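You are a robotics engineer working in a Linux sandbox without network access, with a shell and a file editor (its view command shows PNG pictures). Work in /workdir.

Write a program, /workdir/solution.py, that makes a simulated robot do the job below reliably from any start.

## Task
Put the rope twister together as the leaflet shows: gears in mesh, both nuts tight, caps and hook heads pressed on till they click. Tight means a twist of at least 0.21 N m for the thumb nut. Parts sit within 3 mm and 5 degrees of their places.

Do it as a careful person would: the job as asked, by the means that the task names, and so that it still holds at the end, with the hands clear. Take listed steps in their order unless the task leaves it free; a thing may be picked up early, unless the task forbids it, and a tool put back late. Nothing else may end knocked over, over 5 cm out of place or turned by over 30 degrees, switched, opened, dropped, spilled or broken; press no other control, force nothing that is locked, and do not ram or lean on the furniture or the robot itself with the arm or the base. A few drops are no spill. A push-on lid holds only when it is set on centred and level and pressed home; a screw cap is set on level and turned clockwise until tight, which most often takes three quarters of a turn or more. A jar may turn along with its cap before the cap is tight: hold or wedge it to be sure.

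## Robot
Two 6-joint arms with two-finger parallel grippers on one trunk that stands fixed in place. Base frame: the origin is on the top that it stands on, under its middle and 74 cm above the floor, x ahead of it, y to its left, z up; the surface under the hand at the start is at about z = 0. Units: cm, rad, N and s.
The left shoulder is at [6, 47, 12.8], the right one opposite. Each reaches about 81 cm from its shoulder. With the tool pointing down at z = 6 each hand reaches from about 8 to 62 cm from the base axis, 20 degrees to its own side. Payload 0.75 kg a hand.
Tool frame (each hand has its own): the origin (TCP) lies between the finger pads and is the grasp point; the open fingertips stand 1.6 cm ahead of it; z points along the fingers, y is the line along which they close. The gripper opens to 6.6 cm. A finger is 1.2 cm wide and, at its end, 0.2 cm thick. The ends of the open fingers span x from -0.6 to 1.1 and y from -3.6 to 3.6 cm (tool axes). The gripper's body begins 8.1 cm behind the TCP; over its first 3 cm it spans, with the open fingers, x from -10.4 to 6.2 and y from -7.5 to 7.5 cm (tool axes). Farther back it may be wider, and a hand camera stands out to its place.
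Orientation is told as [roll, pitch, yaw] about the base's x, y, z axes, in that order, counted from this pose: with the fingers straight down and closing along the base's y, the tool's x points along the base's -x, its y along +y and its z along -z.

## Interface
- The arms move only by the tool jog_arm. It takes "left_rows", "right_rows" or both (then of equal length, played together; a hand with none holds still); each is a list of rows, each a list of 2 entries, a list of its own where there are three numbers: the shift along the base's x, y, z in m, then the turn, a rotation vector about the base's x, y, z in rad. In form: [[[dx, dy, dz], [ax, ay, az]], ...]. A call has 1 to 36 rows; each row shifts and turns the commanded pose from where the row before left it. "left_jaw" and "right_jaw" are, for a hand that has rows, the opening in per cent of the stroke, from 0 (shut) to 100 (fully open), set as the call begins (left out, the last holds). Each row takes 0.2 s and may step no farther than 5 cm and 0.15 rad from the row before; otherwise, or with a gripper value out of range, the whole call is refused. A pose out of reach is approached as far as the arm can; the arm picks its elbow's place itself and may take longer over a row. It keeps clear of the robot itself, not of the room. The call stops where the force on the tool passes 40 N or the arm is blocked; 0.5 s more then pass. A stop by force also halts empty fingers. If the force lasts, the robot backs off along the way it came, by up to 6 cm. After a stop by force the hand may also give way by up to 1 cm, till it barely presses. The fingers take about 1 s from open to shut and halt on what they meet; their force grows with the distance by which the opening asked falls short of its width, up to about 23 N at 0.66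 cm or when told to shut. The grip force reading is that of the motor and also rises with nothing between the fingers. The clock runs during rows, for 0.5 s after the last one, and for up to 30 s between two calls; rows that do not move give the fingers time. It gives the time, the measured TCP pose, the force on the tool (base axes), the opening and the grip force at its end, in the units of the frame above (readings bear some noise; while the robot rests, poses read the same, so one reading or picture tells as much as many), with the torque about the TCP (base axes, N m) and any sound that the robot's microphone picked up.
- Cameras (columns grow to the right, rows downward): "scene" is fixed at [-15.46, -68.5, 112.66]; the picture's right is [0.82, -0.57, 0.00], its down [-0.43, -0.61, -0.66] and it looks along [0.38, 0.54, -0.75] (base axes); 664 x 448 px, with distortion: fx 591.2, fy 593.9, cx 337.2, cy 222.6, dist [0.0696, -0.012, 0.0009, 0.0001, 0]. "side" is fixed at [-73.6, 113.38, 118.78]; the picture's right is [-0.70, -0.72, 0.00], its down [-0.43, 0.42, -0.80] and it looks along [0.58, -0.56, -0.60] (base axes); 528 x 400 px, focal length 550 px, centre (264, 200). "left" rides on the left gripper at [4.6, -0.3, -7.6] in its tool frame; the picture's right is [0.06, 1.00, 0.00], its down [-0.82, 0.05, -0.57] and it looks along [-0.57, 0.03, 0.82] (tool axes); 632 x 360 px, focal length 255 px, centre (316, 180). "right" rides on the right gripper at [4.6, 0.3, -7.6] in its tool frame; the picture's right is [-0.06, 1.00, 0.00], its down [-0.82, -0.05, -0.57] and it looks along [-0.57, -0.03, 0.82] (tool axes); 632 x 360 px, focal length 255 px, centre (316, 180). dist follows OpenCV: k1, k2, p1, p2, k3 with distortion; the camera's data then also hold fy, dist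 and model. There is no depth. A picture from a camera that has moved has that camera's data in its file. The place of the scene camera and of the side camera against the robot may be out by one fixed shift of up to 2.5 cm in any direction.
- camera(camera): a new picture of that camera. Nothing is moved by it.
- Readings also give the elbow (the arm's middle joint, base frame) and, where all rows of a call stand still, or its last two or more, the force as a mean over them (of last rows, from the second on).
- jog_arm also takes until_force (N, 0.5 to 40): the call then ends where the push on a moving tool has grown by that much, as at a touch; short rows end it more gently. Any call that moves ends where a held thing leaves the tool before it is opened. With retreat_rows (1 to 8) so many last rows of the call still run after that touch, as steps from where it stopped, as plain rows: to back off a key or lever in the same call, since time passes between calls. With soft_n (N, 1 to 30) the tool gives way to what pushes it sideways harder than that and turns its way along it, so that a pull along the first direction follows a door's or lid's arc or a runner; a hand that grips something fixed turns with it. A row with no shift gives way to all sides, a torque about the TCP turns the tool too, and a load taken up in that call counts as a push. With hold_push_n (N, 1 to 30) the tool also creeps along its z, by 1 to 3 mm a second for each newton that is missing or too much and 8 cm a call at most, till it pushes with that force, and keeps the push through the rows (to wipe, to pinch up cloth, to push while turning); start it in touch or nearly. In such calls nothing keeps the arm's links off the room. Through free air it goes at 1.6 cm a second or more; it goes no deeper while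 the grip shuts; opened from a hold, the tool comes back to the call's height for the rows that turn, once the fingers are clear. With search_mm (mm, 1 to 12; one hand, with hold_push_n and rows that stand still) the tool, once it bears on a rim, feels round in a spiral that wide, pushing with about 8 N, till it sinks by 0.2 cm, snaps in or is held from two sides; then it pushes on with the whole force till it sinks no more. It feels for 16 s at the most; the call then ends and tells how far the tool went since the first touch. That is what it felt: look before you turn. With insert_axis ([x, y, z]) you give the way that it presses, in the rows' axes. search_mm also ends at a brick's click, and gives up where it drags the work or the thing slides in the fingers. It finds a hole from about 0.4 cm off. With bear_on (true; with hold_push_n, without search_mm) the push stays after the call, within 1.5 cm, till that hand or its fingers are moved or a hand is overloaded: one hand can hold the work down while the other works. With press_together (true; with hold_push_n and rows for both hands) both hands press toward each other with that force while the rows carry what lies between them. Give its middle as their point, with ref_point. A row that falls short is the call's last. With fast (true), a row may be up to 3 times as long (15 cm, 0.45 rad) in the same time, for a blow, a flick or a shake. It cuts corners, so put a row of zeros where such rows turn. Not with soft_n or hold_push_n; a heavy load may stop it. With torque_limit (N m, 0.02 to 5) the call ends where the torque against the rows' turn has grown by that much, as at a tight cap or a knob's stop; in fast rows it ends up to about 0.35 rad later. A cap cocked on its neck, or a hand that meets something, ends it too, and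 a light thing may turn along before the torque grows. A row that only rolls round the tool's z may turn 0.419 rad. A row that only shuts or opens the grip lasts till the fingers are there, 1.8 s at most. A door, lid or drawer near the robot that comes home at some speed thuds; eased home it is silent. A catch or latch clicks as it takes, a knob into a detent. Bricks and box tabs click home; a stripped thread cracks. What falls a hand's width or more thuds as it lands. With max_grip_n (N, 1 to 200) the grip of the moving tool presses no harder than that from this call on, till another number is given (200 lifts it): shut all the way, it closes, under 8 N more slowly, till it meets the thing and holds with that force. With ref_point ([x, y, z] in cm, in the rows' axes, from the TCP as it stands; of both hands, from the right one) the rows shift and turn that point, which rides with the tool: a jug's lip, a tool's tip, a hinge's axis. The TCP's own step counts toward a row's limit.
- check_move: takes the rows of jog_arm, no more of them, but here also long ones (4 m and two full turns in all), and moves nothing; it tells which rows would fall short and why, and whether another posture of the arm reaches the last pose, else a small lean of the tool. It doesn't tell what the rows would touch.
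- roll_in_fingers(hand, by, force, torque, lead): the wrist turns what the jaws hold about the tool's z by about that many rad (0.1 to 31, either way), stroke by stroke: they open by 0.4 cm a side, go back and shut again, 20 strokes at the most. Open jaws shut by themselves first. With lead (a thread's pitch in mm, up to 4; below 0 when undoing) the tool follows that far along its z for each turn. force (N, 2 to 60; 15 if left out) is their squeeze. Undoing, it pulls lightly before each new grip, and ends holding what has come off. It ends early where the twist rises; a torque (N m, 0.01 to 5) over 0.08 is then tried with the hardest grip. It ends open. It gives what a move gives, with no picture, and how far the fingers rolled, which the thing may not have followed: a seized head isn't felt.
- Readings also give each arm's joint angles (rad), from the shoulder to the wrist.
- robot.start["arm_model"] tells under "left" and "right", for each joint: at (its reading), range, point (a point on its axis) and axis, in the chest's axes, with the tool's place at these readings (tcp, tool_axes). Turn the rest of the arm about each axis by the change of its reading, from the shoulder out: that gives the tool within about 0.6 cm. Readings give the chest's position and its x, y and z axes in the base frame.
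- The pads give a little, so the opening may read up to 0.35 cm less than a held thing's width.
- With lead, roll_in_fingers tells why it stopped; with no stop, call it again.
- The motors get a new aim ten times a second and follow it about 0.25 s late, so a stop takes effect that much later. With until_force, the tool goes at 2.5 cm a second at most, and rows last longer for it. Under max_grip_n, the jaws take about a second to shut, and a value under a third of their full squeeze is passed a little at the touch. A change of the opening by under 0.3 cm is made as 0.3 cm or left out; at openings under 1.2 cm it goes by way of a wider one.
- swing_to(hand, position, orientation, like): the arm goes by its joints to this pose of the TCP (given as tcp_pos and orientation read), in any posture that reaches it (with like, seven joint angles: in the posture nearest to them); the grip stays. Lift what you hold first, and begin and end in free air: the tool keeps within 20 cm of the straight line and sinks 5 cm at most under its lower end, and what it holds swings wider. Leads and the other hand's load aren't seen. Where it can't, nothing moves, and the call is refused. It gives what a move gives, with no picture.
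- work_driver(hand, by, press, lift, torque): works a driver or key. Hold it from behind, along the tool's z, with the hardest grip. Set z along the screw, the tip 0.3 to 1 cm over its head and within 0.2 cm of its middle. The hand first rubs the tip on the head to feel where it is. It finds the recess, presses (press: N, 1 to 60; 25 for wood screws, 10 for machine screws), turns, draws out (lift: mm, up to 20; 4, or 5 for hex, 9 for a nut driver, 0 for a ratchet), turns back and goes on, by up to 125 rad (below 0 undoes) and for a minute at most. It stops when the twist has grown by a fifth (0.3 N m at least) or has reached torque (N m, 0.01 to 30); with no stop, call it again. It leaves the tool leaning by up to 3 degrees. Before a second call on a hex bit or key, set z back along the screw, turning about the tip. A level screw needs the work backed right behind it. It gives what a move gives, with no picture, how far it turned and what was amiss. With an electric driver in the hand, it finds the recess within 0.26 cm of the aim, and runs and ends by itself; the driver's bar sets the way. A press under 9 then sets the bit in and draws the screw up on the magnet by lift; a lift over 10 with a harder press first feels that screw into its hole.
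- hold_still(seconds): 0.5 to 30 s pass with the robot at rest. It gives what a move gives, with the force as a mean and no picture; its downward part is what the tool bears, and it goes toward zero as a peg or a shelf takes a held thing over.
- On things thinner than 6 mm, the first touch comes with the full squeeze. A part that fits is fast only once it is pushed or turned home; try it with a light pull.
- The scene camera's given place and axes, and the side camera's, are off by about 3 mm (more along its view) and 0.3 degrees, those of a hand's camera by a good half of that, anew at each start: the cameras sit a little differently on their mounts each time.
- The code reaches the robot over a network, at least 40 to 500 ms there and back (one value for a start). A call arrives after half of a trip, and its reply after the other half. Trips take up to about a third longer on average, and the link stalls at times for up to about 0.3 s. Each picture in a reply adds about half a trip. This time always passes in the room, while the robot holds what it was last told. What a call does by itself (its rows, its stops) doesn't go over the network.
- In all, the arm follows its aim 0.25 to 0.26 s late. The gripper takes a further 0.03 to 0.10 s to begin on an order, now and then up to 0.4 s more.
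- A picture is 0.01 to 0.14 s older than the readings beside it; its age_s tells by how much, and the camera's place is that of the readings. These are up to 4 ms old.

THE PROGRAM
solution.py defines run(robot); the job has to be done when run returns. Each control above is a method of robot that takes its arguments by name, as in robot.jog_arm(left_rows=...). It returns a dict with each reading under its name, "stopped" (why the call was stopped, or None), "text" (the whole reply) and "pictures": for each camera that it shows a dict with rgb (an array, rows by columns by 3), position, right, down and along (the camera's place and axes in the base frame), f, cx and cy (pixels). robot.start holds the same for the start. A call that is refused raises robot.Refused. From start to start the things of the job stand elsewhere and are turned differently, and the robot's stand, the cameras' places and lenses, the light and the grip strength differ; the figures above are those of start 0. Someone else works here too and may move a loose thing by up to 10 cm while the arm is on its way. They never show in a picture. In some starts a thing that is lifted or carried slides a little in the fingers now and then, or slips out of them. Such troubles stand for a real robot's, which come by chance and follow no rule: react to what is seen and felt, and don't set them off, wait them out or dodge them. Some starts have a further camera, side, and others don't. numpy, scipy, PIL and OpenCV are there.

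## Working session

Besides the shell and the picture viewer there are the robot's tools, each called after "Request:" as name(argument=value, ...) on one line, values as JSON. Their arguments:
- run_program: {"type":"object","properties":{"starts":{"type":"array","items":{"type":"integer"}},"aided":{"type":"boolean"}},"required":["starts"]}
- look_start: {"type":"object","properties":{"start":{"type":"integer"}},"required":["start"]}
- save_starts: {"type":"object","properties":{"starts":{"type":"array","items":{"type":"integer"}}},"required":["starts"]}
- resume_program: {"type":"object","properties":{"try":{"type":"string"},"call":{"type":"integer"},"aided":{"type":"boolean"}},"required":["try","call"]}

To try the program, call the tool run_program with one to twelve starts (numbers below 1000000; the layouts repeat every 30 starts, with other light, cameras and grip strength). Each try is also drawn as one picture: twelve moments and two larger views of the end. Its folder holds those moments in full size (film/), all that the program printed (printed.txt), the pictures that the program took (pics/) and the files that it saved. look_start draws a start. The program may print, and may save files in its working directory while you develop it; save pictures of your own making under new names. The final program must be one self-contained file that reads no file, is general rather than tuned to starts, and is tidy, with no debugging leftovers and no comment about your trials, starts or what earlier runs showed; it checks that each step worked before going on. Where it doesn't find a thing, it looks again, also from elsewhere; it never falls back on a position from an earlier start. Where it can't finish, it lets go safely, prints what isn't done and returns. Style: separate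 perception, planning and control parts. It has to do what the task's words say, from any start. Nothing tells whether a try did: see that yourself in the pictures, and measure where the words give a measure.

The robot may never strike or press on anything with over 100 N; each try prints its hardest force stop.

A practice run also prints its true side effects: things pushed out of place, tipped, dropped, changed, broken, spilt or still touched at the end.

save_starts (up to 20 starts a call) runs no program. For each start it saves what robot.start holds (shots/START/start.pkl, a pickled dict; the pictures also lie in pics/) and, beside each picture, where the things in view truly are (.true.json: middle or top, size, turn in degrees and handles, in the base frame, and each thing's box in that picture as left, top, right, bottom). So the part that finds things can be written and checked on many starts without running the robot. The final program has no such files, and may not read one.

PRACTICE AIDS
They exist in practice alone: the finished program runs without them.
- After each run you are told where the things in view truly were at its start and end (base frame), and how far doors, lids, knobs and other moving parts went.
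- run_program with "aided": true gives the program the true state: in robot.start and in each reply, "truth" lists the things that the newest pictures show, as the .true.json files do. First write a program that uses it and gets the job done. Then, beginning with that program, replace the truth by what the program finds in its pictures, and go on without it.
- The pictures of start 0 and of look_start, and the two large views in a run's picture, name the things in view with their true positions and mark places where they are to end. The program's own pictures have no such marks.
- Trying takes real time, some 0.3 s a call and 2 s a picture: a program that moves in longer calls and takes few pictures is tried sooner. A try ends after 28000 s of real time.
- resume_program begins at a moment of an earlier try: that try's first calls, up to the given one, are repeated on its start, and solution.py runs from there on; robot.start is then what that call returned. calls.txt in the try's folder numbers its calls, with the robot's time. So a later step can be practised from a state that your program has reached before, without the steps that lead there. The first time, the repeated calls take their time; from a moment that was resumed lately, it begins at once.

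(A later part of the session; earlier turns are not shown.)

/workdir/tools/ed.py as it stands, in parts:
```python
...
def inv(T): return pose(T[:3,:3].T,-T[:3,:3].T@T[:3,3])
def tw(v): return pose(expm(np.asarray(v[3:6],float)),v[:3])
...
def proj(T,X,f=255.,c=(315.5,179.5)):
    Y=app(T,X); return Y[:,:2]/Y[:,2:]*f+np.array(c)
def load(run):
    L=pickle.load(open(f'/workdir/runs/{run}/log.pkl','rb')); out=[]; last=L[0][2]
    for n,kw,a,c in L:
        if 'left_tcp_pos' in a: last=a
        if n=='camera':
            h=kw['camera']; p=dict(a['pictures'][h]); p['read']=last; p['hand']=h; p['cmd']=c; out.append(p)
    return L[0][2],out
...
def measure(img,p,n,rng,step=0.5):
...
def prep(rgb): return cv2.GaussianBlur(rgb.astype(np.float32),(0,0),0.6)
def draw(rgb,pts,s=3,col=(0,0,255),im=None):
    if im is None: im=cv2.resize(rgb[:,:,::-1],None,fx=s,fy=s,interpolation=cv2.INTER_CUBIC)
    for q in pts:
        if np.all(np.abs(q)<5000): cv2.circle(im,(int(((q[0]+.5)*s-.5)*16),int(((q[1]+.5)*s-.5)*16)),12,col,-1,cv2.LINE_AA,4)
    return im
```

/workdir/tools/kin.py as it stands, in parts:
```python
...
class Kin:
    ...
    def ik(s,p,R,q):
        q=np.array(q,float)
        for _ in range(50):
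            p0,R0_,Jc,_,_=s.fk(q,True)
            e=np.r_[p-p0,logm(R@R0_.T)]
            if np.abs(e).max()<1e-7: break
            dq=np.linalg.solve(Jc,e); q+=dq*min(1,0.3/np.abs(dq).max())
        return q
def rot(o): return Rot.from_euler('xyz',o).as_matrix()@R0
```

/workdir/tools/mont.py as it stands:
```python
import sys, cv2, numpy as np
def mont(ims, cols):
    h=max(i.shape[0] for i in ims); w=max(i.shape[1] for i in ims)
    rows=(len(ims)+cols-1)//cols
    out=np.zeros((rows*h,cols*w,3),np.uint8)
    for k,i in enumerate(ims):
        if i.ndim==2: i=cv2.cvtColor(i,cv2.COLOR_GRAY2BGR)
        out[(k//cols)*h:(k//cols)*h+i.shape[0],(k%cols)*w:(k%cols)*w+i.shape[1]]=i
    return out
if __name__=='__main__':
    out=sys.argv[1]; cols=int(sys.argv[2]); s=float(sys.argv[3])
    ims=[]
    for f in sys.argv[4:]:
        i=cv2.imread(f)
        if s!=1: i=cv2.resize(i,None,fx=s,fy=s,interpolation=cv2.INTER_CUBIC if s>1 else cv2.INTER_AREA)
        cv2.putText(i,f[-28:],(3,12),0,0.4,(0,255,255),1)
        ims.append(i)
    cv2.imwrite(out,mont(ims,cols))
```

View /workdir/tmp/m.png

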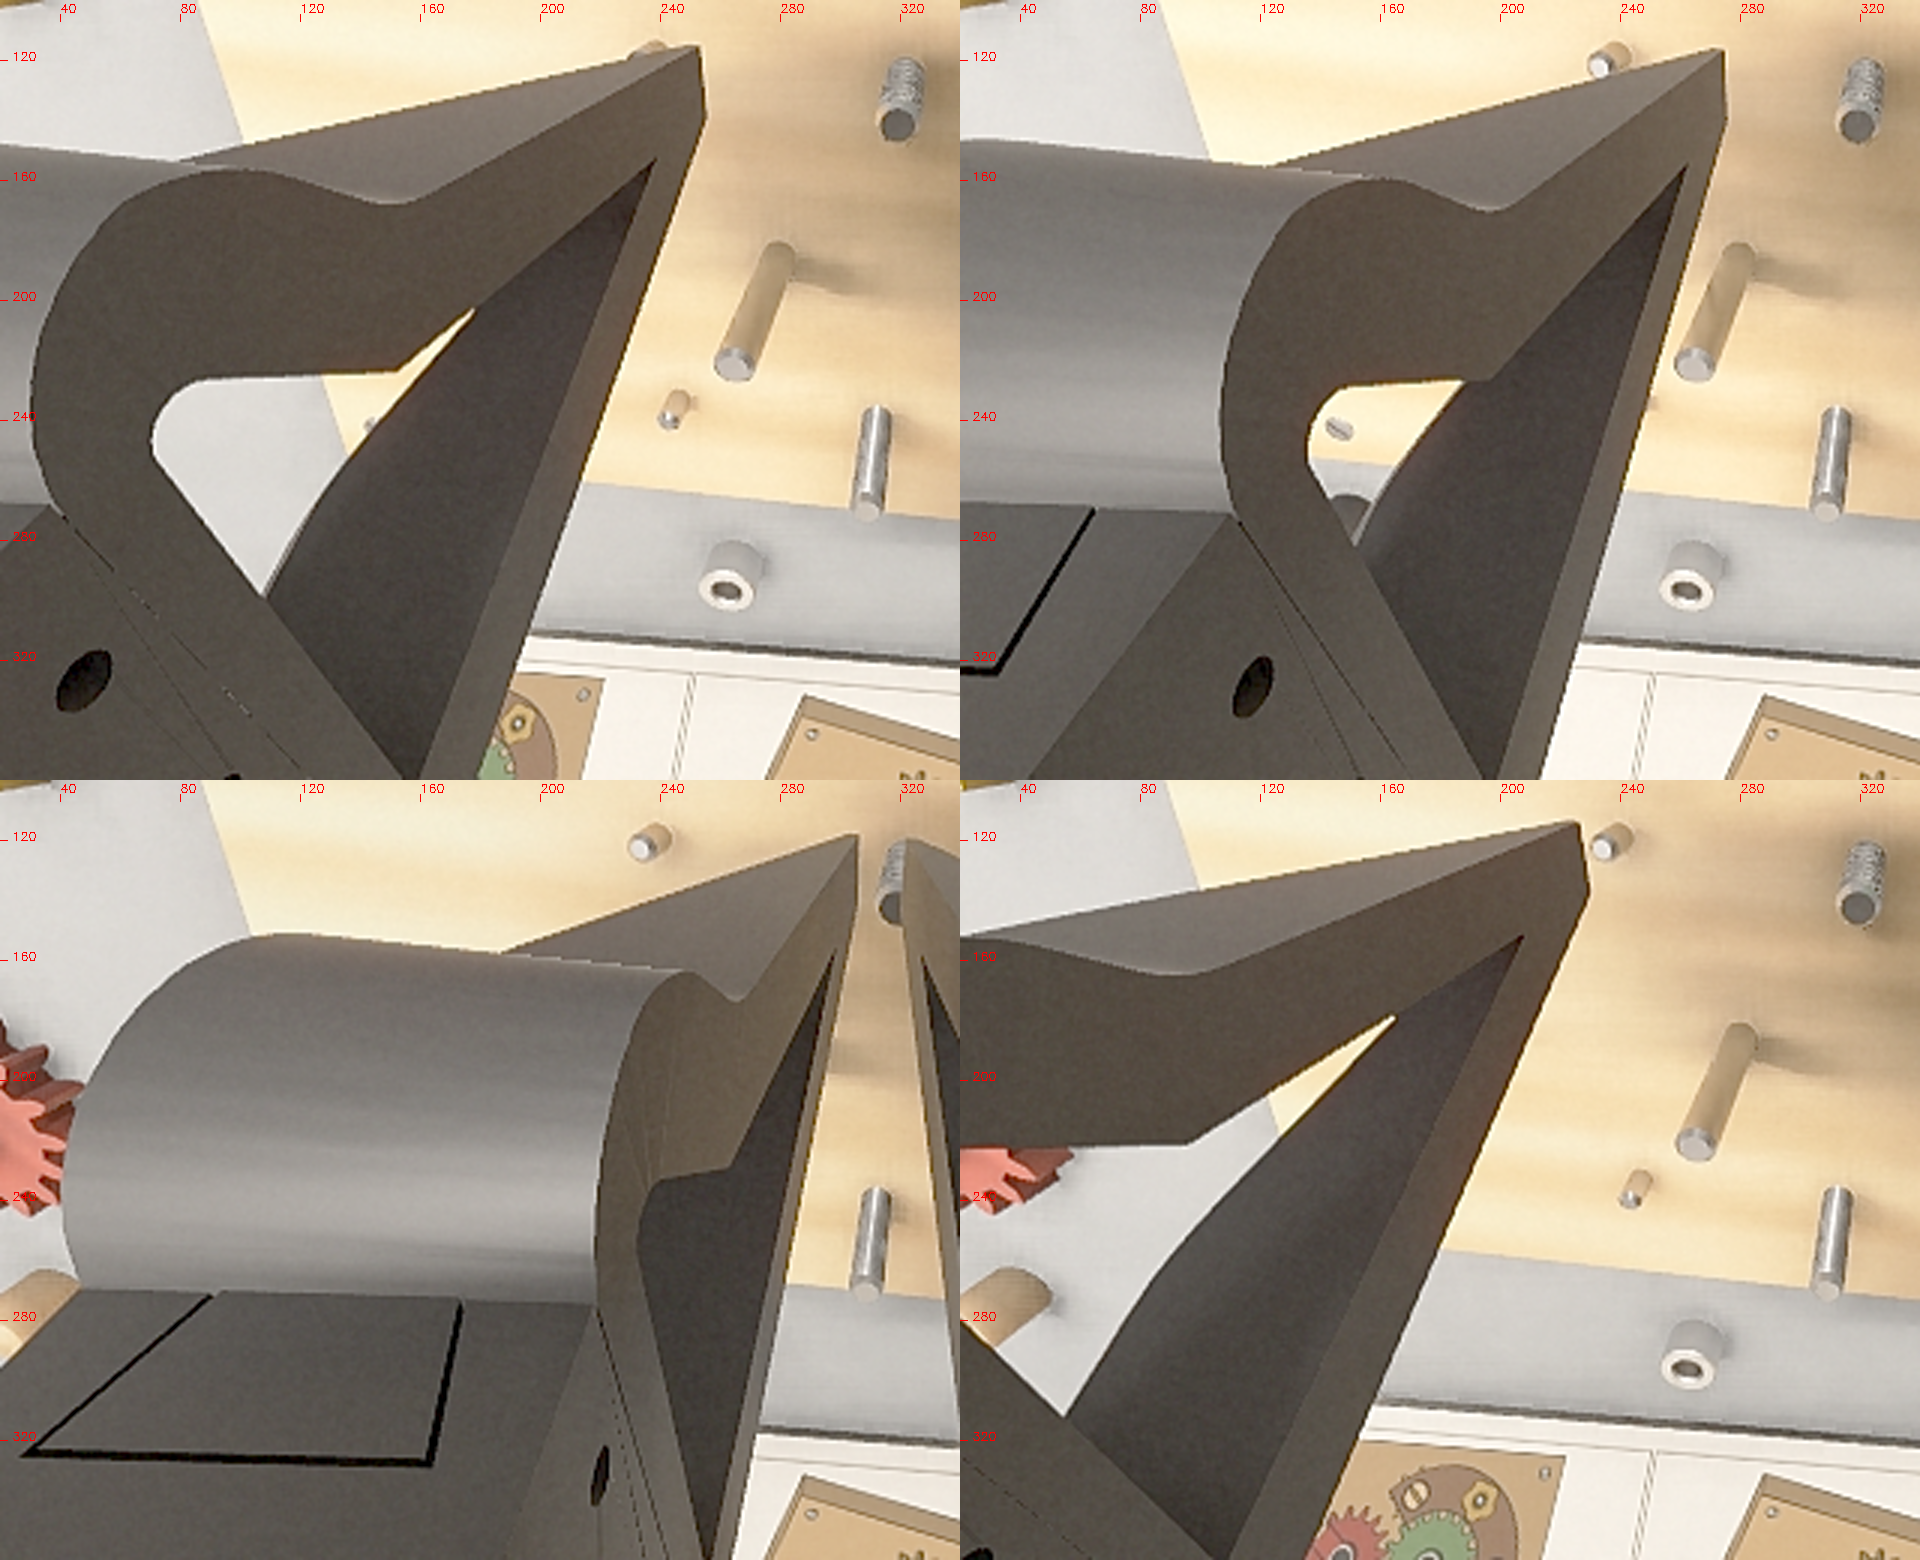

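```bash
mkdir -p /workdir/src; cd /workdir; cat > src/a_geometry.py <<'EOF'
"""Assembles the rope twister with the two arms, guided by the hand cameras.

Lengths are in cm, angles in rad, and poses are 4 x 4 matrices. The file has five parts:
geometry, the models of the things, perception, planning and control.
"""
from dataclasses import dataclass, field

import cv2
import numpy as np
from scipy.spatial.transform import Rotation

# ======================================================================================
# Geometry
# ======================================================================================

UP = np.array([0.0, 0.0, 1.0])
FINGERS_DOWN = np.diag([-1.0, 1.0, -1.0])


def norm(v):
    return float(np.linalg.norm(v))


def unit(v):
    return v / np.maximum(np.linalg.norm(v, axis=-1, keepdims=True), 1e-12)


def wrap(angle, period=2 * np.pi):
    return (angle + period / 2) % period - period / 2


def polar(radius, angle):
    return np.stack([radius * np.cos(angle), radius * np.sin(angle)], axis=-1)


def turn(vector):
    """The rotation matrix of a rotation vector."""
    return cv2.Rodrigues(np.asarray(vector, float))[0]


def turn_vector(matrix):
    return Rotation.from_matrix(matrix).as_rotvec()


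def pose(rotation, position):
    out = np.eye(4)
    out[:3, :3], out[:3, 3] = rotation, position
    return out


def inverse(frame):
    return pose(frame[:3, :3].T, -frame[:3, :3].T @ frame[:3, 3])


def nudge(step):
    """The pose of a shift followed by a rotation vector."""
    return pose(turn(step[3:6]), step[:3])


def upright(x, y, z=0.0, yaw=0.0):
    return pose(turn(UP * yaw), (x, y, z))


def yaw_of(frame):
    return float(np.arctan2(frame[1, 0], frame[0, 0]))


def tilt_of(frame):
    return float(np.arccos(np.clip(frame[2, 2], -1, 1)))


def apply(frame, points):
    return np.asarray(points, float) @ frame[:3, :3].T + frame[:3, 3]


def difference(goal, frame):
    """The shift and the rotation vector, in the outer axes, from a frame to a goal."""
    return np.r_[goal[:3, 3] - frame[:3, 3], turn_vector(goal[:3, :3] @ frame[:3, :3].T)]


def jacobian(function, x, step=1e-5):
    value = function(x)
    return value, np.stack([(function(x + step * e) - value) / step for e in np.eye(len(x))], axis=1)
EOF
cat > src/b_models.py <<'EOF'


# ======================================================================================
# Models of the things
# ======================================================================================

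class Prism:
    """An upright solid: a flat outline between two heights."""

    GRID = 0.04

    def __init__(self, outline, low, high, colour, spacing=0.15, rims=(True, True)):
        self.low, self.high, self.colour, self.rims = low, high, colour, rims
        self.outline = np.asarray(outline, float)
        self.points, self.tangents = self._resample(spacing)
        self.corner = self.outline.min(axis=0) - 0.6
        size = np.ceil((self.outline.max(axis=0) + 0.6 - self.corner) / self.GRID).astype(int)
        mask = np.zeros(size[::-1], np.uint8)
        cv2.fillPoly(mask, [np.round((self.outline - self.corner) / self.GRID * 16).astype(np.int32)], 1, shift=4)
        self.field = self.GRID * (cv2.distanceTransform(1 - mask, cv2.DIST_L2, 5)
                                  - cv2.distanceTransform(mask, cv2.DIST_L2, 5))

    def _resample(self, spacing):
        closed = np.vstack([self.outline, self.outline[:1]])
        run = np.r_[0, np.cumsum(np.linalg.norm(np.diff(closed, axis=0), axis=1))]
        count = int(run[-1] / spacing)
        at = (np.arange(count) + 0.5) * run[-1] / count

        def point(s):
            return np.stack([np.interp(s % run[-1], run, c) for c in closed.T], axis=1)
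        chord = point(at + 0.4 * spacing) - point(at - 0.4 * spacing)
        straight = np.linalg.norm(chord, axis=1) > 0.76 * spacing
        return point(at)[straight], unit(chord[straight])

    def distance(self, xy):
        """The signed distance from the outline, negative inside."""
        cell = (xy - self.corner) / self.GRID
        held = np.clip(cell, 0, np.array(self.field.shape[::-1]) - 1)
        index = np.rint(held).astype(int)
        return self.field[index[..., 1], index[..., 0]] + self.GRID * np.linalg.norm(cell - held, axis=-1)

    def gap(self, start, end):
        """How near the flat segments from start to end come to the outline."""
        share = np.linspace(0, 1, 10)[:, None, None]
        return self.distance(start + share * (end - start)).min(axis=0)

    def edges(self, eye):
        """Points and tangents of the edges that face the eye."""
        outward = np.c_[self.tangents[:, 1], -self.tangents[:, 0]]
        facing = np.sum(outward * (eye[:2] - self.points), axis=1) > 0
        keep = [facing & self.rims[0], np.full(len(facing), self.rims[1])]
        points = [np.c_[self.points[k], np.full(k.sum(), z)] for k, z in zip(keep, (self.low, self.high))]
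        return np.vstack(points), np.vstack([np.c_[self.tangents[k], np.zeros(k.sum())] for k in keep])


class Drum(Prism):
    """An upright cylinder; its top rim may be chamfered."""

    def __init__(self, radius, low, high, colour, centre=(0, 0), rims=(True, True), chamfer=0.0):
        self.low, self.high, self.colour, self.rims = low, high, colour, rims
        self.radius, self.centre, self.chamfer = radius, np.array(centre, float), chamfer
        angles = np.linspace(0, 2 * np.pi, max(14, int(radius * 42)), endpoint=False)
        self.outline = self.points = self.centre + polar(radius, angles)
        self.tangents = polar(1.0, angles + np.pi / 2)

    def distance(self, xy):
        return np.linalg.norm(xy - self.centre, axis=-1) - self.radius

    def gap(self, start, end):
        run = end - start
        share = np.sum((self.centre - start) * run, axis=1) / np.maximum(np.sum(run * run, axis=1), 1e-12)
        return self.distance(start + np.clip(share, 0, 1)[:, None] * run)

    def edges(self, eye):
        points, tangents = super().edges(eye)
        away = eye[:2] - self.centre
        top = points[:, 2] == self.high
        if self.chamfer:
            radial = unit(points[top, :2] - self.centre)
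            steep = (eye[2] - self.high) + radial @ away - self.radius > 0
            points[top, 2] -= self.chamfer * steep
            points[top, :2] -= self.chamfer * radial * ~steep[:, None]
        length = self.high - self.chamfer - self.low
        if norm(away) > 2 * self.radius and length > 0.3:
            heights = self.low + np.arange(0.12, length - 0.08, 0.18)
            for side in (-1, 1):
                angle = np.arctan2(away[1], away[0]) + side * np.arccos(self.radius / norm(away))
                flank = np.tile(self.centre + polar(self.radius, angle), (len(heights), 1))
                points = np.vstack([points, np.c_[flank, heights]])
                tangents = np.vstack([tangents, np.tile(UP * side, (len(heights), 1))])
        return points, tangents


class Shape:
    """A thing made of upright solids, with round marks (bores, screw heads) on their tops."""

    def __init__(self, solids, marks=()):
        self.solids = solids
        self.marks = [Drum(r, z, z, None, (x, y), rims=(False, True)) for x, y, z, r in marks]
        self.radius = max(np.linalg.norm(s.outline, axis=1).max() for s in solids)
        self.height = max(s.high for s in solids)

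    def hides(self, points, eye, margin):
        """Which of the points lie behind this shape, grown by the margin, as seen from the eye."""
        hidden = np.zeros(len(points), bool)
        ray = eye - points
        rise = np.where(np.abs(ray[:, 2]) < 1e-6, 1e-6, ray[:, 2])
        for solid in self.solids:
            ends = np.array([[solid.low - margin], [solid.high + margin]])
            first, last = np.clip(np.sort((ends - points[:, 2]) / rise, axis=0), 0, 1)
            near = np.flatnonzero((last > first) & ~hidden)
            if len(near):
                start, run = points[near, :2], ray[near, :2]
                hidden[near] = solid.gap(start + first[near, None] * run, start + last[near, None] * run) < margin
        return hidden

    def edges(self, eye):
        """Points, tangents and feature numbers of the edges that the eye sees."""
        found = [feature.edges(eye) for feature in self.solids + self.marks]
        points, tangents = np.vstack([f[0] for f in found]), np.vstack([f[1] for f in found])
        feature = np.repeat(np.arange(len(found)), [len(f[0]) for f in found])
        seen = ~self.hides(points, eye, -0.07)
        return points[seen], tangents[seen], feature[seen]


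BASE_TOP = 1.6
PIN_CIRCLE = 5.2
CRANK_AXLE = np.array([6.8, 0.0])
SHORT_PINS = polar(PIN_CIRCLE, np.radians([60, 180, 300]))
STUDS = polar(PIN_CIRCLE, np.radians([120, 240]))
AXLE_HEIGHT, PIN_HEIGHT, STUD_HEIGHT = 4.4, 1.1, 3.3
BASE_OUTLINE = np.array([[-8.5, -8], [12.5, -8], [12.5, 8], [-8.5, 8]])

BASE = Shape(
    [Prism(BASE_OUTLINE, -BASE_TOP, 0, "wood", spacing=0.3)]
    + [Drum(0.4, 0, AXLE_HEIGHT, "steel", c, chamfer=0.1) for c in ((0, 0), CRANK_AXLE)]
    + [Drum(0.25, 0, PIN_HEIGHT, "steel", c, chamfer=0.1) for c in SHORT_PINS]
    + [Drum(0.38, 0, STUD_HEIGHT, "steel", c, chamfer=0.08) for c in STUDS],
    [(x, y, 0.0, 0.43) for x in (-7.25, 11.25) for y in (-6.75, 6.75)])
EOF
cat > tools/core.py <<'EOF'
import glob,pickle,sys
import numpy as np
np.set_printoptions(precision=3,suppress=True,linewidth=200)
for _f in sorted(glob.glob('/workdir/src/[a-z]_*.py')): exec(compile(open(_f).read(),_f,'exec'),globals())
from mont import mont
from ed import load,draw
EOF
cat > tools/fingers.py <<'EOF'
import sys; sys.path.insert(0,'/workdir/tools')
from ed import *
from mont import mont
np.set_printoptions(precision=3,suppress=True,linewidth=200)
M={'left':tw([4.66,-0.275,-7.593,-.4901,-.4619,1.4597]),'right':tw([4.645,.28,-7.62,-.4687,-.4981,1.5744])}
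sets=[]
for run in ('005_start0','006_start1','006_start4','006_start9'):
    st,P=load(run)
    for h in M:
        Q=[p for p in P if p['hand']==h]; idx=[i for i,p in enumerate(Q) if p['read'][h+'_opening']<6.4]
        if idx: sets.append((h,[(Q[i]['rgb'],Q[i]['read'][h+'_opening']) for i in idx+[idx[-1]+1] if Q[i]['read'][h+'_opening']>0.5]))
nmulti=len(sets)
for s in range(30):
    d=pickle.load(open(f'/workdir/shots/{s}/start.pkl','rb'))
    for h in M: sets.append((h,[(d['pictures'][h]['rgb'],d[h+'_opening'])]))
# A, B tips (y offset), C back edge upper end, Ao outer tip, E front-outer end
g=np.array([0.5,1.6,-0.5,1.6,-2.0,0.0,0.0, 0.5,1.6,2.5,2.7])
def model(g,op):
    A=np.array([g[0],g[5],g[1]]);B=np.array([g[2],g[5],g[3]]);C=np.array([g[4],g[6],-4.5]);Ao=np.array([g[7],0.15,g[8]]);E=np.array([g[9],g[10],-2.5])
    X=[];D=[]
    for s in (-1,1):
        for a,b,n,lo,hi in ((A,B,10,.15,.85),(B,C,40,.03,.9),(Ao,E,30,.05,.75)):
            t=np.linspace(lo,hi,n)[:,None]; m=np.array([1,s,1])
            X.append((a+t*(b-a)+[0,op/2,0])*m); D.append(np.tile((b-a)*m,(n,1)))
    return np.vstack(X),np.vstack(D)
from scipy.optimize import least_squares
mt=np.zeros((len(sets),7)); sig=np.array([.17,.17,.17,.003,.003,.003,2.])
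def pj(k,m,X): return proj(inv(M[sets[k][0]]@tw(m)),X,255+m[6])
I=[[prep(r) for r,o in s[1]] for s in sets]
def obs(k,rng):
    out=[]
    for im,(r,op) in zip(I[k],sets[k][1]):
        X,D=model(g,op); p=pj(k,mt[k],X); t=pj(k,mt[k],X+1e-3*D)-p; t/=np.linalg.norm(t,axis=1)[:,None]; n=np.c_[t[:,1],-t[:,0]]
        d,s=measure(im,p,n,min(rng,op*10)); ok=(s>8)&(p[:,1]<355); out.append((op,ok,p+d[:,None]*n,n))
    return out
def res(k,m,gg,O): return np.concatenate([((pj(k,m,model(gg,op)[0][ok])-q[ok])*n[ok]).sum(1) for op,ok,q,n in O])
def jac(f,x):
    v=f(x); return v,np.stack([(f(x+1e-5*e)-v)/1e-5 for e in np.eye(len(x))],1)
for rng,ns in ((25,nmulti),(15,nmulti),(8,nmulti),(4,nmulti),(14,len(sets)),(8,len(sets)),(4,len(sets)),(2,len(sets)),(2,len(sets))):
    O=[obs(k,rng) for k in range(ns)]; ng=len(g)
    for it in range(3):
        H=np.zeros((ng+7*ns,)*2); b=np.zeros(len(H)); rr=[]
        for k in range(ns):
            r,Jm=jac(lambda x:res(k,x[ng:],x[:ng],O[k]),np.r_[g,mt[k]]); w=1/(1+(r/(rng/5))**2)/(rng/2)**2; ix=np.r_[:ng,ng+7*k:ng+7*k+7]; rr.append(r)
            H[np.ix_(ix,ix)]+=Jm.T@(Jm*w[:,None])+np.diag(np.r_[np.zeros(ng),sig**-2]); b[ix]+=Jm.T@(w*r)+np.r_[np.zeros(ng),mt[k]/sig**2]
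        dx=-np.linalg.solve(H+np.diag(np.r_[np.ones(ng)*20,np.zeros(7*ns)]),b); g+=dx[:ng]; mt[:ns]+=dx[ng:].reshape(-1,7)
    print(rng,np.median(np.abs(np.concatenate(rr))),g)
print(mt[:nmulti]); print(mt[nmulti::2].mean(0),mt[nmulti+1::2].mean(0),mt[nmulti:].std(0), np.abs(mt[nmulti:]).max(0))
ims=[draw(sets[k][1][j][0],pj(k,mt[k],model(g,sets[k][1][j][1])[0]),1.5) for k,j in ((1,1),(4,2))]
cv2.imwrite('/workdir/tmp/m.png',mont(ims,2))
EOF
time python3 tools/fingers.py
```

```text
25 1.5503911808120976 [ 0.505  1.941 -0.222  1.6   -1.954  0.039  0.4    0.811  1.659  1.533  2.711]
15 0.21466335068045206 [ 0.609  1.726 -0.192  1.725 -2.402 -0.006  0.603  0.866  1.511  1.599  2.074]
8 0.15477489788211451 [ 0.614  1.671 -0.187  1.677 -2.436 -0.009  0.623  0.795  1.715  1.632  2.036]
4 0.12478148037376213 [ 0.614  1.676 -0.187  1.68  -2.439 -0.009  0.624  0.779  1.759  1.634  2.027]
14 0.23472485988231948 [ 0.642  1.622 -0.174  1.621 -2.406 -0.01   0.617  0.779  1.765  1.636  2.027]
8 0.15171911091428072 [ 0.663  1.616 -0.17   1.627 -2.4   -0.009  0.616  0.779  1.764  1.634  2.026]
4 0.1064297724744465 [ 0.677  1.621 -0.171  1.63  -2.401 -0.008  0.617  0.784  1.749  1.635  2.017]
2 0.08645589108446748 [ 0.641  1.623 -0.171  1.631 -2.402 -0.007  0.617  0.783  1.753  1.638  2.008]
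2 0.08598324704121851 [ 0.641  1.621 -0.171  1.629 -2.401 -0.007  0.617  0.781  1.756  1.638  2.007]
[[ 0.115  0.     0.085  0.    -0.     0.001  0.429]
 [-0.197 -0.218 -0.103  0.001  0.004  0.004 -0.914]
 [ 0.071  0.021  0.382  0.001 -0.001  0.004  0.858]
 [-0.037  0.198 -0.497 -0.001  0.002 -0.004 -2.664]
 [ 0.128 -0.121 -0.32  -0.    -0.003  0.001 -1.466]
 [ 0.097  0.162  0.038 -0.001  0.001 -0.     0.296]
 [ 0.11   0.061  0.133  0.    -0.004  0.003  0.569]]
[-0.029  0.005  0.036 -0.     0.002 -0.     0.162] [ 0.041 -0.012 -0.03  -0.    -0.001  0.001 -0.101] [0.101 0.098 0.2   0.001 0.002 0.002 0.8  ] [0.213 0.227 0.506 0.002 0.004 0.004 2.482]
real	0m12.360s
user	0m11.100s
sys	0m0.970s
```

View /workdir/tmp/m.png

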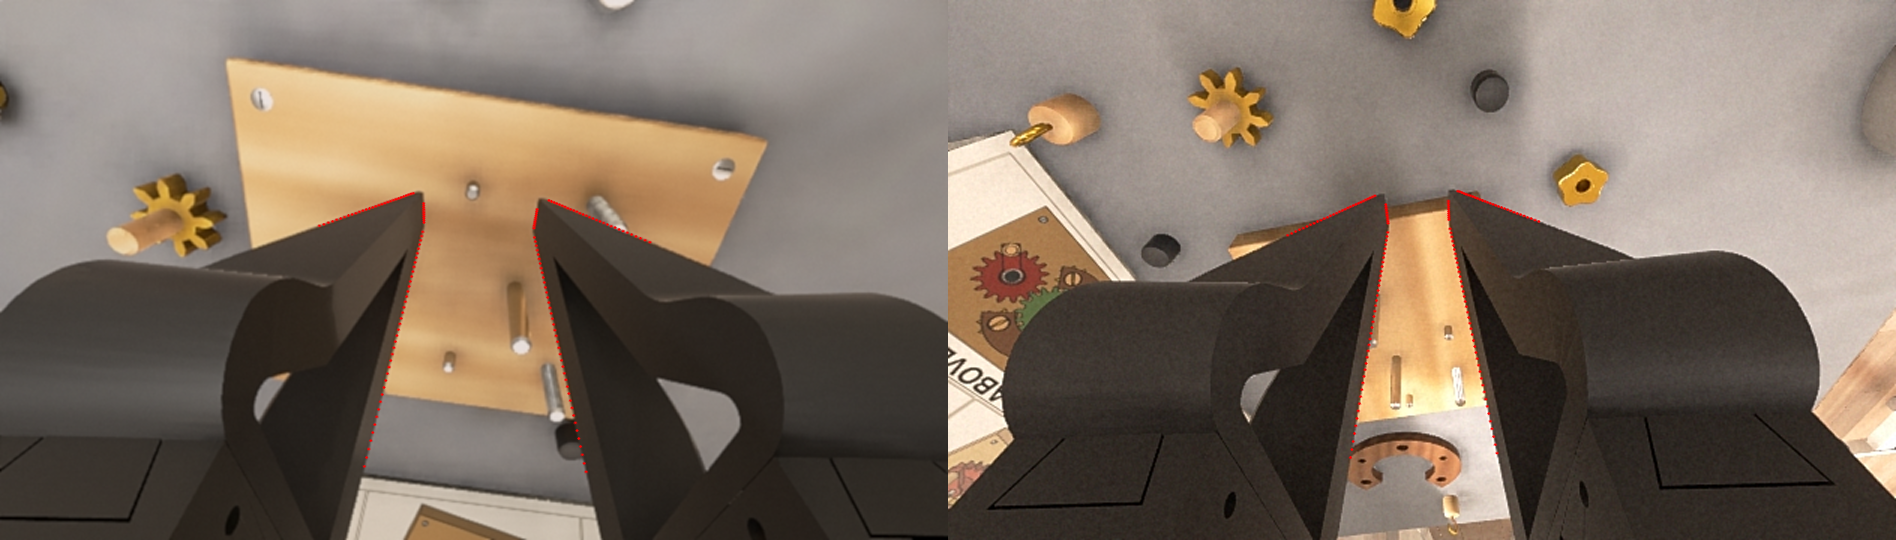

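```bash
cd /workdir
cat > src/c_edges.py <<'EOF'


# ======================================================================================
# Perception: pictures and edge fitting
# ======================================================================================

NOMINAL_MOUNT = {"left": nudge([4.66, -0.275, -7.593, -0.4901, -0.4619, 1.4597]),
                 "right": nudge([4.645, 0.28, -7.62, -0.4687, -0.4981, 1.5744])}
FINGER_EDGES = np.array([[[0.60, -0.007, 1.625], [-0.05, -0.007, 1.625]],
                         [[-0.24, 0.012, 1.445], [-2.18, 0.555, -3.887]],
                         [[0.824, 0.243, 1.543], [1.424, 1.543, -1.436]]])
FINGER_HULLS = (np.array([[1.0, 0, 1.63], [-0.17, 0, 1.63], [-2.9, 0.76, -5.9], [-2.9, 9, -5.9], [1.85, 2.45, -3.5]]),
                np.array([[2.93, 0.6, -4.69], [2.93, 9, -4.69], [-2.9, 9, -5.9], [-2.9, 0.76, -5.9]]))
PIXEL_NOISE = 0.45


def on_fingers(points, opening):
    """Points of one shut finger, placed on both fingers at an opening."""
    return [(points + [0, opening / 2, 0]) * [1, side, 1] for side in (-1, 1)]


class Picture:
    """A hand camera's picture with its lens and the readings that go with it."""

    def __init__(self, data, opening):
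        self.rgb, self.opening = data["rgb"], opening
        self.smooth = cv2.GaussianBlur(self.rgb.astype(np.float32), (0, 0), 0.6)
        self.given_lens = self.lens = np.array([data["f"], data["cx"] - 0.5, data["cy"] - 0.5, 0.0])
        axes = Rotation.from_matrix(np.array([data["right"], data["down"], data["along"]]).T).as_matrix()
        self.given_pose = self.pose = pose(axes, data["position"])
        self.open = np.ones(self.rgb.shape[:2], bool)

    def project(self, points, lens=None):
        """The pixels of points given in the camera's frame."""
        focal, cx, cy, bend = self.lens if lens is None else lens
        flat = points[:, :2] / np.maximum(points[:, 2:], 0.3)
        spread = np.minimum(np.sum(flat * flat, axis=1, keepdims=True), 3)
        return focal * flat * (1 + bend * spread) + (cx, cy)

    def pixels(self, points):
        return self.project(apply(inverse(self.pose), points))

    def on_level(self, pixels, height):
        """Where the rays through the pixels meet a level plane."""
        flat = (np.asarray(pixels, float) - self.lens[1:3]) / self.lens[0]
        flat = flat / (1 + self.lens[3] * np.sum(flat * flat, axis=1, keepdims=True))
        rays = np.c_[flat, np.ones(len(flat))] @ self.pose[:3, :3].T
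        return self.pose[:3, 3] + rays * (height - self.pose[2, 3]) / np.minimum(rays[:, 2:], -1e-3)

    def cover_fingers(self, mount):
        mask = np.zeros(self.open.shape, np.uint8)
        for hull in FINGER_HULLS:
            for points in on_fingers(hull, self.opening):
                cv2.fillPoly(mask, [np.rint(self.project(apply(inverse(mount), points))).astype(np.int32)], 1)
        self.open = cv2.dilate(mask, cv2.getStructuringElement(cv2.MORPH_ELLIPSE, (7, 7))) == 0

    def shows(self, pixels, border=3):
        rows, columns = self.open.shape
        inside = np.all((pixels >= border) & (pixels <= (columns - 1 - border, rows - 1 - border)), axis=1)
        index = np.rint(np.clip(pixels, 0, (columns - 1, rows - 1))).astype(int)
        return inside & self.open[index[:, 1], index[:, 0]]

    def sample(self, pixels, image=None):
        grid = pixels.astype(np.float32)
        return cv2.remap(self.smooth if image is None else image, grid[..., 0], grid[..., 1],
                         cv2.INTER_CUBIC, borderMode=cv2.BORDER_REPLICATE)

    def find_edges(self, pixels, normals, reach):
        """The offset and the strength of the most likely colour edge along each normal."""
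        steps = np.arange(-reach - 1, reach + 1.01, 0.5)
        line = pixels[:, None] + steps[:, None] * normals[:, None]
        along = np.c_[-normals[:, 1], normals[:, 0]][:, None]
        profile = sum(self.sample(line + k * along) for k in (-0.8, 0, 0.8)) / 3
        slope = np.linalg.norm(profile[:, 2:] - profile[:, :-2], axis=2)
        before, here, after = slope[:, :-2], slope[:, 1:-1], slope[:, 2:]
        merit = np.where((here >= before) & (here > after), here * np.exp(-0.75 * (steps[2:-2] / reach) ** 2), 0)
        best = np.arange(len(pixels)), merit.argmax(axis=1)
        bend = np.minimum(before[best] - 2 * here[best] + after[best], -1e-6)
        offset = steps[2:-2][best[1]] + 0.5 * np.clip(0.5 * (before[best] - after[best]) / bend, -0.5, 0.5)
        return offset, np.where(merit[best] > 0, here[best], 0)


@dataclass
class Matches:
    """Model edge points and the picture's edges that were found near them."""
    points: np.ndarray
    pixels: np.ndarray
    normals: np.ndarray
    weights: np.ndarray
    feature: np.ndarray
    expected: np.ndarray

    def misfit(self, picture, to_camera, lens=None):
        return np.sum((picture.project(apply(to_camera, self.points), lens) - self.pixels) * self.normals, axis=1)


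def visible_edges(picture, shape, to_camera, blockers=()):
    """Points, pixels, normals, feature numbers and scale (pixels per cm) of a shape's edges in view.

    Blockers are pairs of a shape and its pose in the camera's frame."""
    points, tangents, feature = shape.edges(inverse(to_camera)[:3, 3])
    seen_from = apply(to_camera, points)
    pixels = picture.project(seen_from)
    keep = picture.shows(pixels) & (seen_from[:, 2] > 2)
    for other, placed in blockers:
        local = inverse(placed)
        keep[keep] = ~other.hides(apply(local, seen_from[keep]), local[:3, 3], 0.09)
    points, pixels = points[keep], pixels[keep]
    run = (picture.project(apply(to_camera, points + 0.01 * tangents[keep])) - pixels) / 0.01
    return points, pixels, unit(np.c_[run[:, 1], -run[:, 0]]), feature[keep], np.linalg.norm(run, axis=1)


def match(picture, shape, to_camera, reach, blockers=()):
    points, pixels, normals, feature, scale = visible_edges(picture, shape, to_camera, blockers)
    expected = np.minimum(scale / 14, 1)
    if not len(points):
        return Matches(points, pixels, normals, expected, feature, expected)
    offset, strength = picture.find_edges(pixels, normals, reach)
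    weights = expected * np.clip((strength - 3) / 9, 0, 1)
    return Matches(points, pixels + offset[:, None] * normals, normals, weights, feature, expected)


@dataclass
class Fit:
    """The outcome of an edge fit; support is the share of the expected edges that were found."""
    x: np.ndarray
    information: np.ndarray
    support: float
    amount: float
    matches: list


def fit_edges(views, start, spread, reaches, centre=None):
    """Finds the parameters that lay shapes over their pictures.

    A view is (picture, shape, placing, blockers); placing maps the parameters to the shape's
    pose in the camera's frame. The parameters are drawn to the centre (zero) within their spread."""
    x = np.array(start, float)
    centre = np.zeros(len(x)) if centre is None else centre
    prior = np.diag(np.asarray(spread, float) ** -2)
    for reach in reaches:
        found = [match(picture, shape, placing(x), reach, blockers) for picture, shape, placing, blockers in views]
        weights = np.concatenate([m.weights for m in found])

        def misfit(values):
            return np.concatenate([m.misfit(view[0], view[2](values)) for m, view in zip(found, views)])
        errors, slopes = jacobian(misfit, x)
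        step, scale = np.zeros(len(x)), max(reach / 4, PIXEL_NOISE)
        for widening in (3, 1.5, 1, 1, 1):
            trust = weights / (1 + ((errors + slopes @ step) / (scale * widening)) ** 2) / scale ** 2
            information = slopes.T @ (slopes * trust[:, None])
            step = -np.linalg.solve(information + prior, slopes.T @ (trust * errors) + prior @ (x - centre))
        x = x + step
    amount = float(np.sum(weights * (np.abs(errors + slopes @ step) < 1)))
    return Fit(x, information, amount / max(sum(m.expected.sum() for m in found), 1e-6), amount, found)


class Fingers:
    """The straight edges of both fingers at an opening, as a shape for the edge fit."""

    def __init__(self, opening):
        share = [np.linspace(0, 1, count)[:, None] for count in (8, 36, 24)]
        points = np.vstack([a + s * (b - a) for (a, b), s in zip(FINGER_EDGES, share)])
        tangents = np.vstack([np.tile(unit(b - a), (len(s), 1)) for (a, b), s in zip(FINGER_EDGES, share)])
        self.points = np.vstack(on_fingers(points, opening))
        self.tangents = np.vstack(on_fingers(tangents, 0))

    def edges(self, eye):
        return self.points, self.tangents, np.zeros(len(self.points), int)
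EOF
cat > tools/ident.py <<'EOF'
from core import *
from kin import Kin,rot,J
def plate_init(pic):
    c=cv2.GaussianBlur(pic.rgb.astype(np.float32),(0,0),1.5); g=np.median(c[pic.open],0)
    m=((c[...,2]/c[...,0]<0.78*g[2]/g[0])&(c[...,0]>150)&pic.open).astype(np.uint8)
    m=cv2.morphologyEx(cv2.morphologyEx(m,cv2.MORPH_CLOSE,np.ones((9,9))),cv2.MORPH_OPEN,np.ones((31,31)))
    n,lab,stt,_=cv2.connectedComponentsWithStats(m); k=1+stt[1:,4].argmax()
    X=pic.on_level(np.argwhere(lab==k)[::5,::-1],1.6)[:,:2].astype(np.float32); (cx,cy),(a,b),ang=cv2.minAreaRect(X)
    ang=np.radians(ang)+(np.pi/2 if b>a else 0); ang=wrap(ang+np.pi/2,np.pi)-np.pi/2
    return upright(cx,cy,1.6,ang)@upright(-2,0)
def collect(run,h):
    st,P=load(run); P=[p for p in P if p['hand']==h]; K=Kin(st,h)
    pics=[Picture(p,p['read'][h+'_opening']) for p in P]
    fv=[(q,Fingers(q.opening),lambda x:inverse(NOMINAL_MOUNT[h]@nudge(x)),()) for q in pics[-5:] if q.opening>1]
    ff=fit_edges(fv,np.zeros(6),[.17,.17,.25,.003,.003,.003],(14,8,4,2,1.5)); mount=NOMINAL_MOUNT[h]@nudge(ff.x)
    for q,p in zip(pics,P):
        q.cover_fingers(mount); q.read=p['read']; q.cmd=p['cmd'][h]
        T=q.given_pose@inverse(NOMINAL_MOUNT[h]); q.q=K.ik(T[:3,3],T[:3,:3],np.array(p['read'][h+'_joint angles'])[J])
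        q.qc=K.ik(q.cmd[0],rot(q.cmd[1]),q.q)
        q.qp=K.ik(np.array(p['read'][h+'_tcp_pos']),T[:3,:3],q.q)
        q.pose=T@mount
    return K,pics,ff
if __name__=='__main__':
  out={}
  for run in ('005_start0','006_start1','006_start4','006_start9'):
    K,pics,ff=collect(run,'left'); W=plate_init(pics[1]); E=np.eye(4); res=[]
    if run.startswith('005'): pics=pics[:27]
    for i,q in enumerate([pics[1]]+pics):
        best=None
        for E0 in [E]+([] if i else [np.eye(4)]):
            T0=inverse(E0@q.pose)@W
            f=fit_edges([(q,BASE,lambda x:nudge(x)@T0,())],np.zeros(6),[.6,.6,.6,.04,.04,.04] if i else [3,3,3,.1,.1,.1],(10,7,4,3,2,1.5,1.5) if i else (16,12,10,8,6,4,3,2,1.5))
        T=nudge(f.x)@T0
        if i==0: E=W@inverse(T)@inverse(q.pose); continue
        res.append((i-1,q,T,f))
    print(run,ff.x,ff.support,np.array([f.support for _,_,_,f in res]).round(2))
    for _,q,T,f in res: q.smooth=None
    out[run]=(K,W,ff,[r for r in res if r[3].support>0.5 and r[3].amount>60])
  pickle.dump(out,open('/workdir/tmp/ident.pkl','wb'))
EOF
cd tools; time python3 ident.py
```

```text
005_start0 [ 0.1   -0.01   0.099 -0.001  0.001  0.   ] 0.9790726614787298 [0.16 0.15 0.16 0.14 0.22 0.16 0.17 0.15 0.16 0.13 0.12 0.09 0.08 0.15 0.12 0.14 0.12 0.23 0.13 0.16 0.17 0.17 0.17 0.14 0.12 0.13 0.15]
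006_start1 [-0.206 -0.21  -0.136  0.002  0.005  0.004] 0.9962524222931847 [0.85 0.89 0.83 0.86 0.95 0.94 0.91 0.88 0.93 0.82 0.87 0.9  0.87 0.53 0.91 0.81 0.34 0.52 0.9  0.9  0.44 0.49 0.97 0.96 0.45 0.68 0.75 0.78 0.81 0.79 0.26 0.74 0.68 0.75 0.75 0.68 0.68 0.73 0.7
 0.69 0.39 0.73 0.79 0.81 0.33 0.36 0.81 0.61 0.79 0.76 0.55]
006_start4 [-0.047  0.226 -0.602  0.002  0.003 -0.004] 0.997343269769812 [0.9  0.89 0.9  0.89 0.91 0.9  0.91 0.91 0.5  0.85 0.89 0.88 0.89 0.89 0.9  0.95 0.89 0.88 0.9  0.93 0.95 0.93 0.94 0.94 0.91 0.87 0.85 0.85 0.86 0.85 0.86 0.86 0.82 0.87 0.87 0.87 0.86 0.86 0.87
 0.9  0.84 0.89 0.86 0.89 0.81 0.85 0.83 0.84 0.87 0.87 0.89]
006_start9 [ 0.094  0.153  0.05  -0.002  0.002 -0.   ] 0.9693324165841939 [0.18 0.19 0.2  0.16 0.22 0.18 0.23 0.17 0.27 0.2  0.14 0.18 0.17 0.17 0.18 0.16 0.16 0.19 0.22 0.29 0.22 0.2  0.21 0.21 0.17 0.16 0.14 0.17 0.18 0.17 0.16 0.15 0.15 0.15 0.16 0.15 0.18 0.2  0.16
 0.15 0.11 0.16 0.17 0.17 0.17 0.17 0.2  0.2  0.22 0.24 0.15]
real	0m15.702s
user	0m15.091s
sys	0m0.684s
```

```bash
cd /workdir; python3 - <<'EOF'
import re
s=open('src/c_edges.py').read()
s=s.replace('''    def find_edges(self,''','''    @cached_property
    def edge_maps(self):
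        """For each of eight directions, how much each pixel looks like an edge across it."""
        dx, dy = (cv2.Sobel(self.smooth, cv2.CV_32F, *order, scale=1 / 8) for order in ((1, 0), (0, 1)))
        xx, xy, yy = (np.einsum("ijk,ijk->ij", a, b) for a, b in ((dx, dx), (dx, dy), (dy, dy)))
        slopes = [np.sqrt(np.maximum(c * c * xx + 2 * c * s * xy + s * s * yy, 0))
                  for c, s in polar(1.0, np.arange(8) * np.pi / 8).tolist()]
        maps = [np.maximum(slopes[k] - slopes[k - 4] - 1.5, 0) for k in range(8)]
        return np.stack([m / (m + 8) * self.open for m in maps])

    def find_edges(self,''')
s=s.replace('''@dataclass
class Fit:''','''def sweep(picture, shape, poses, reach, slack=1, blockers=()):
    """Slides each trial pose (in the camera's frame) over the picture by up to reach pixels.

    Returns the scores and the slid poses, best first. Slack is the misfit in pixels that goes unpunished."""
    kernel = np.ones((2 * slack + 1,) * 2, np.uint8)
    maps = np.pad([cv2.blur(cv2.dilate(m, kernel), (3, 3)) if slack else m for m in picture.edge_maps],
                  ((0, 0), (reach, reach), (reach, reach)))
    steps = np.arange(-(reach // max(slack, 1)), reach // max(slack, 1) + 1) * max(slack, 1)
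    shifts = np.stack(np.meshgrid(steps, steps), axis=-1).reshape(-1, 2)
    trials = []
    for to_camera in poses:
        points, pixels, normals, _, scale = visible_edges(picture, shape, to_camera, blockers)
        if len(points) < 8:
            continue
        weights = np.minimum(scale / 14, 1)
        direction = np.rint(np.arctan2(normals[:, 1], normals[:, 0]) / (np.pi / 8)).astype(int) % 8
        cell = np.rint(pixels).astype(int) + reach
        index = np.ravel_multi_index((direction, cell[:, 1], cell[:, 0]), maps.shape)
        scores = maps.ravel()[index + (shifts @ (1, maps.shape[2]))[:, None]] @ weights / (weights.sum() + 5)
        middle = apply(to_camera, points).mean(axis=0)
        aim = middle / middle[2] + np.r_[shifts[scores.argmax()] / picture.lens[0], 0]
        trials.append((float(scores.max()), pose(turn(np.cross(unit(middle), unit(aim))), np.zeros(3)) @ to_camera))
    return sorted(trials, key=lambda trial: -trial[0])


@dataclass
class Fit:''')
open('src/c_edges.py','w').write(s)
s=open('src/a_geometry.py').read()
s=s.replace("from dataclasses import dataclass, field\n","from dataclasses import dataclass, field\nfrom functools import cached_property\n")
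open('src/a_geometry.py','w').write(s)
s=open('tools/ident.py').read()
s=s.replace('''        best=None
        for E0 in [E]+([] if i else [np.eye(4)]):
            T0=inverse(E0@q.pose)@W
            f=fit_edges([(q,BASE,lambda x:nudge(x)@T0,())],np.zeros(6),[.6,.6,.6,.04,.04,.04] if i else [3,3,3,.1,.1,.1],(10,7,4,3,2,1.5,1.5) if i else (16,12,10,8,6,4,3,2,1.5))
''','''        if i==0: T0=sweep(q,BASE,[inverse(q.pose)@upright(*W[:2,3],z,-np.pi/2+a) for z in (0,1.6,3) for a in np.radians(np.arange(-16,17,4))],50,3)[0][1]
        else:
            tr=sweep(q,BASE,[inverse(E@q.pose)@W],12,1)
            if not tr: continue
            T0=tr[0][1]
        f=fit_edges([(q,BASE,lambda x:nudge(x)@T0,())],np.zeros(6),[.6,.6,.6,.04,.04,.04] if i else [3,3,3,.1,.1,.1],(4,3,2,1.5,1.5) if i else (10,8,6,4,3,2,1.5))
''').replace("q.smooth=None","q.smooth=None; q.__dict__.pop('edge_maps',0)")
open('tools/ident.py','w').write(s)
EOF
cd tools; time python3 ident.py
```

```text
005_start0 [ 0.1   -0.01   0.099 -0.001  0.001  0.   ] 0.9790726614787298 [0.87 0.9  0.91 0.89 0.89 0.89 0.9  0.9  0.91 0.86 0.9  0.86 0.86 0.91 0.85 0.86 0.85 0.87 0.86 0.87 0.85 0.86 0.88 0.87 0.86 0.87 0.87]
006_start1 [-0.206 -0.21  -0.136  0.002  0.005  0.004] 0.9962524222931847 [0.85 0.89 0.84 0.86 0.95 0.94 0.91 0.88 0.93 0.82 0.87 0.9  0.87 0.74 0.91 0.81 0.9  0.86 0.9  0.9  0.95 0.89 0.96 0.96 0.9  0.64 0.78 0.81 0.8  0.79 0.67 0.82 0.85 0.82 0.82 0.79 0.78 0.82 0.81
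 0.79 0.83 0.82 0.78 0.81 0.85 0.82 0.82 0.81 0.78 0.78 0.81]
006_start4 [-0.047  0.226 -0.602  0.002  0.003 -0.004] 0.997343269769812 [0.9  0.89 0.89 0.89 0.91 0.9  0.91 0.91 0.9  0.86 0.89 0.88 0.89 0.89 0.89 0.95 0.89 0.88 0.9  0.93 0.95 0.93 0.94 0.94 0.92 0.87 0.85 0.85 0.86 0.84 0.85 0.86 0.83 0.87 0.87 0.87 0.86 0.86 0.86
 0.9  0.83 0.89 0.86 0.89 0.74 0.74 0.7  0.74 0.77 0.8  0.76]
006_start9 [ 0.094  0.153  0.05  -0.002  0.002 -0.   ] 0.9693324165841939 [0.96 0.96 0.89 0.9  0.96 0.96 0.95 0.97 0.67 0.72 0.93 0.89 0.87 0.67 0.48 0.89 0.39 0.54 0.62 0.95 0.37 0.56 0.59 0.67 0.53 0.29 0.37 0.28 0.27 0.28 0.4  0.27 0.31 0.33 0.28 0.29 0.32 0.29 0.36
 0.28 0.33 0.31 0.29 0.29 0.26 0.27 0.25 0.23 0.23 0.18 0.34]
real	0m22.150s
user	0m22.193s
sys	0m2.129s
```

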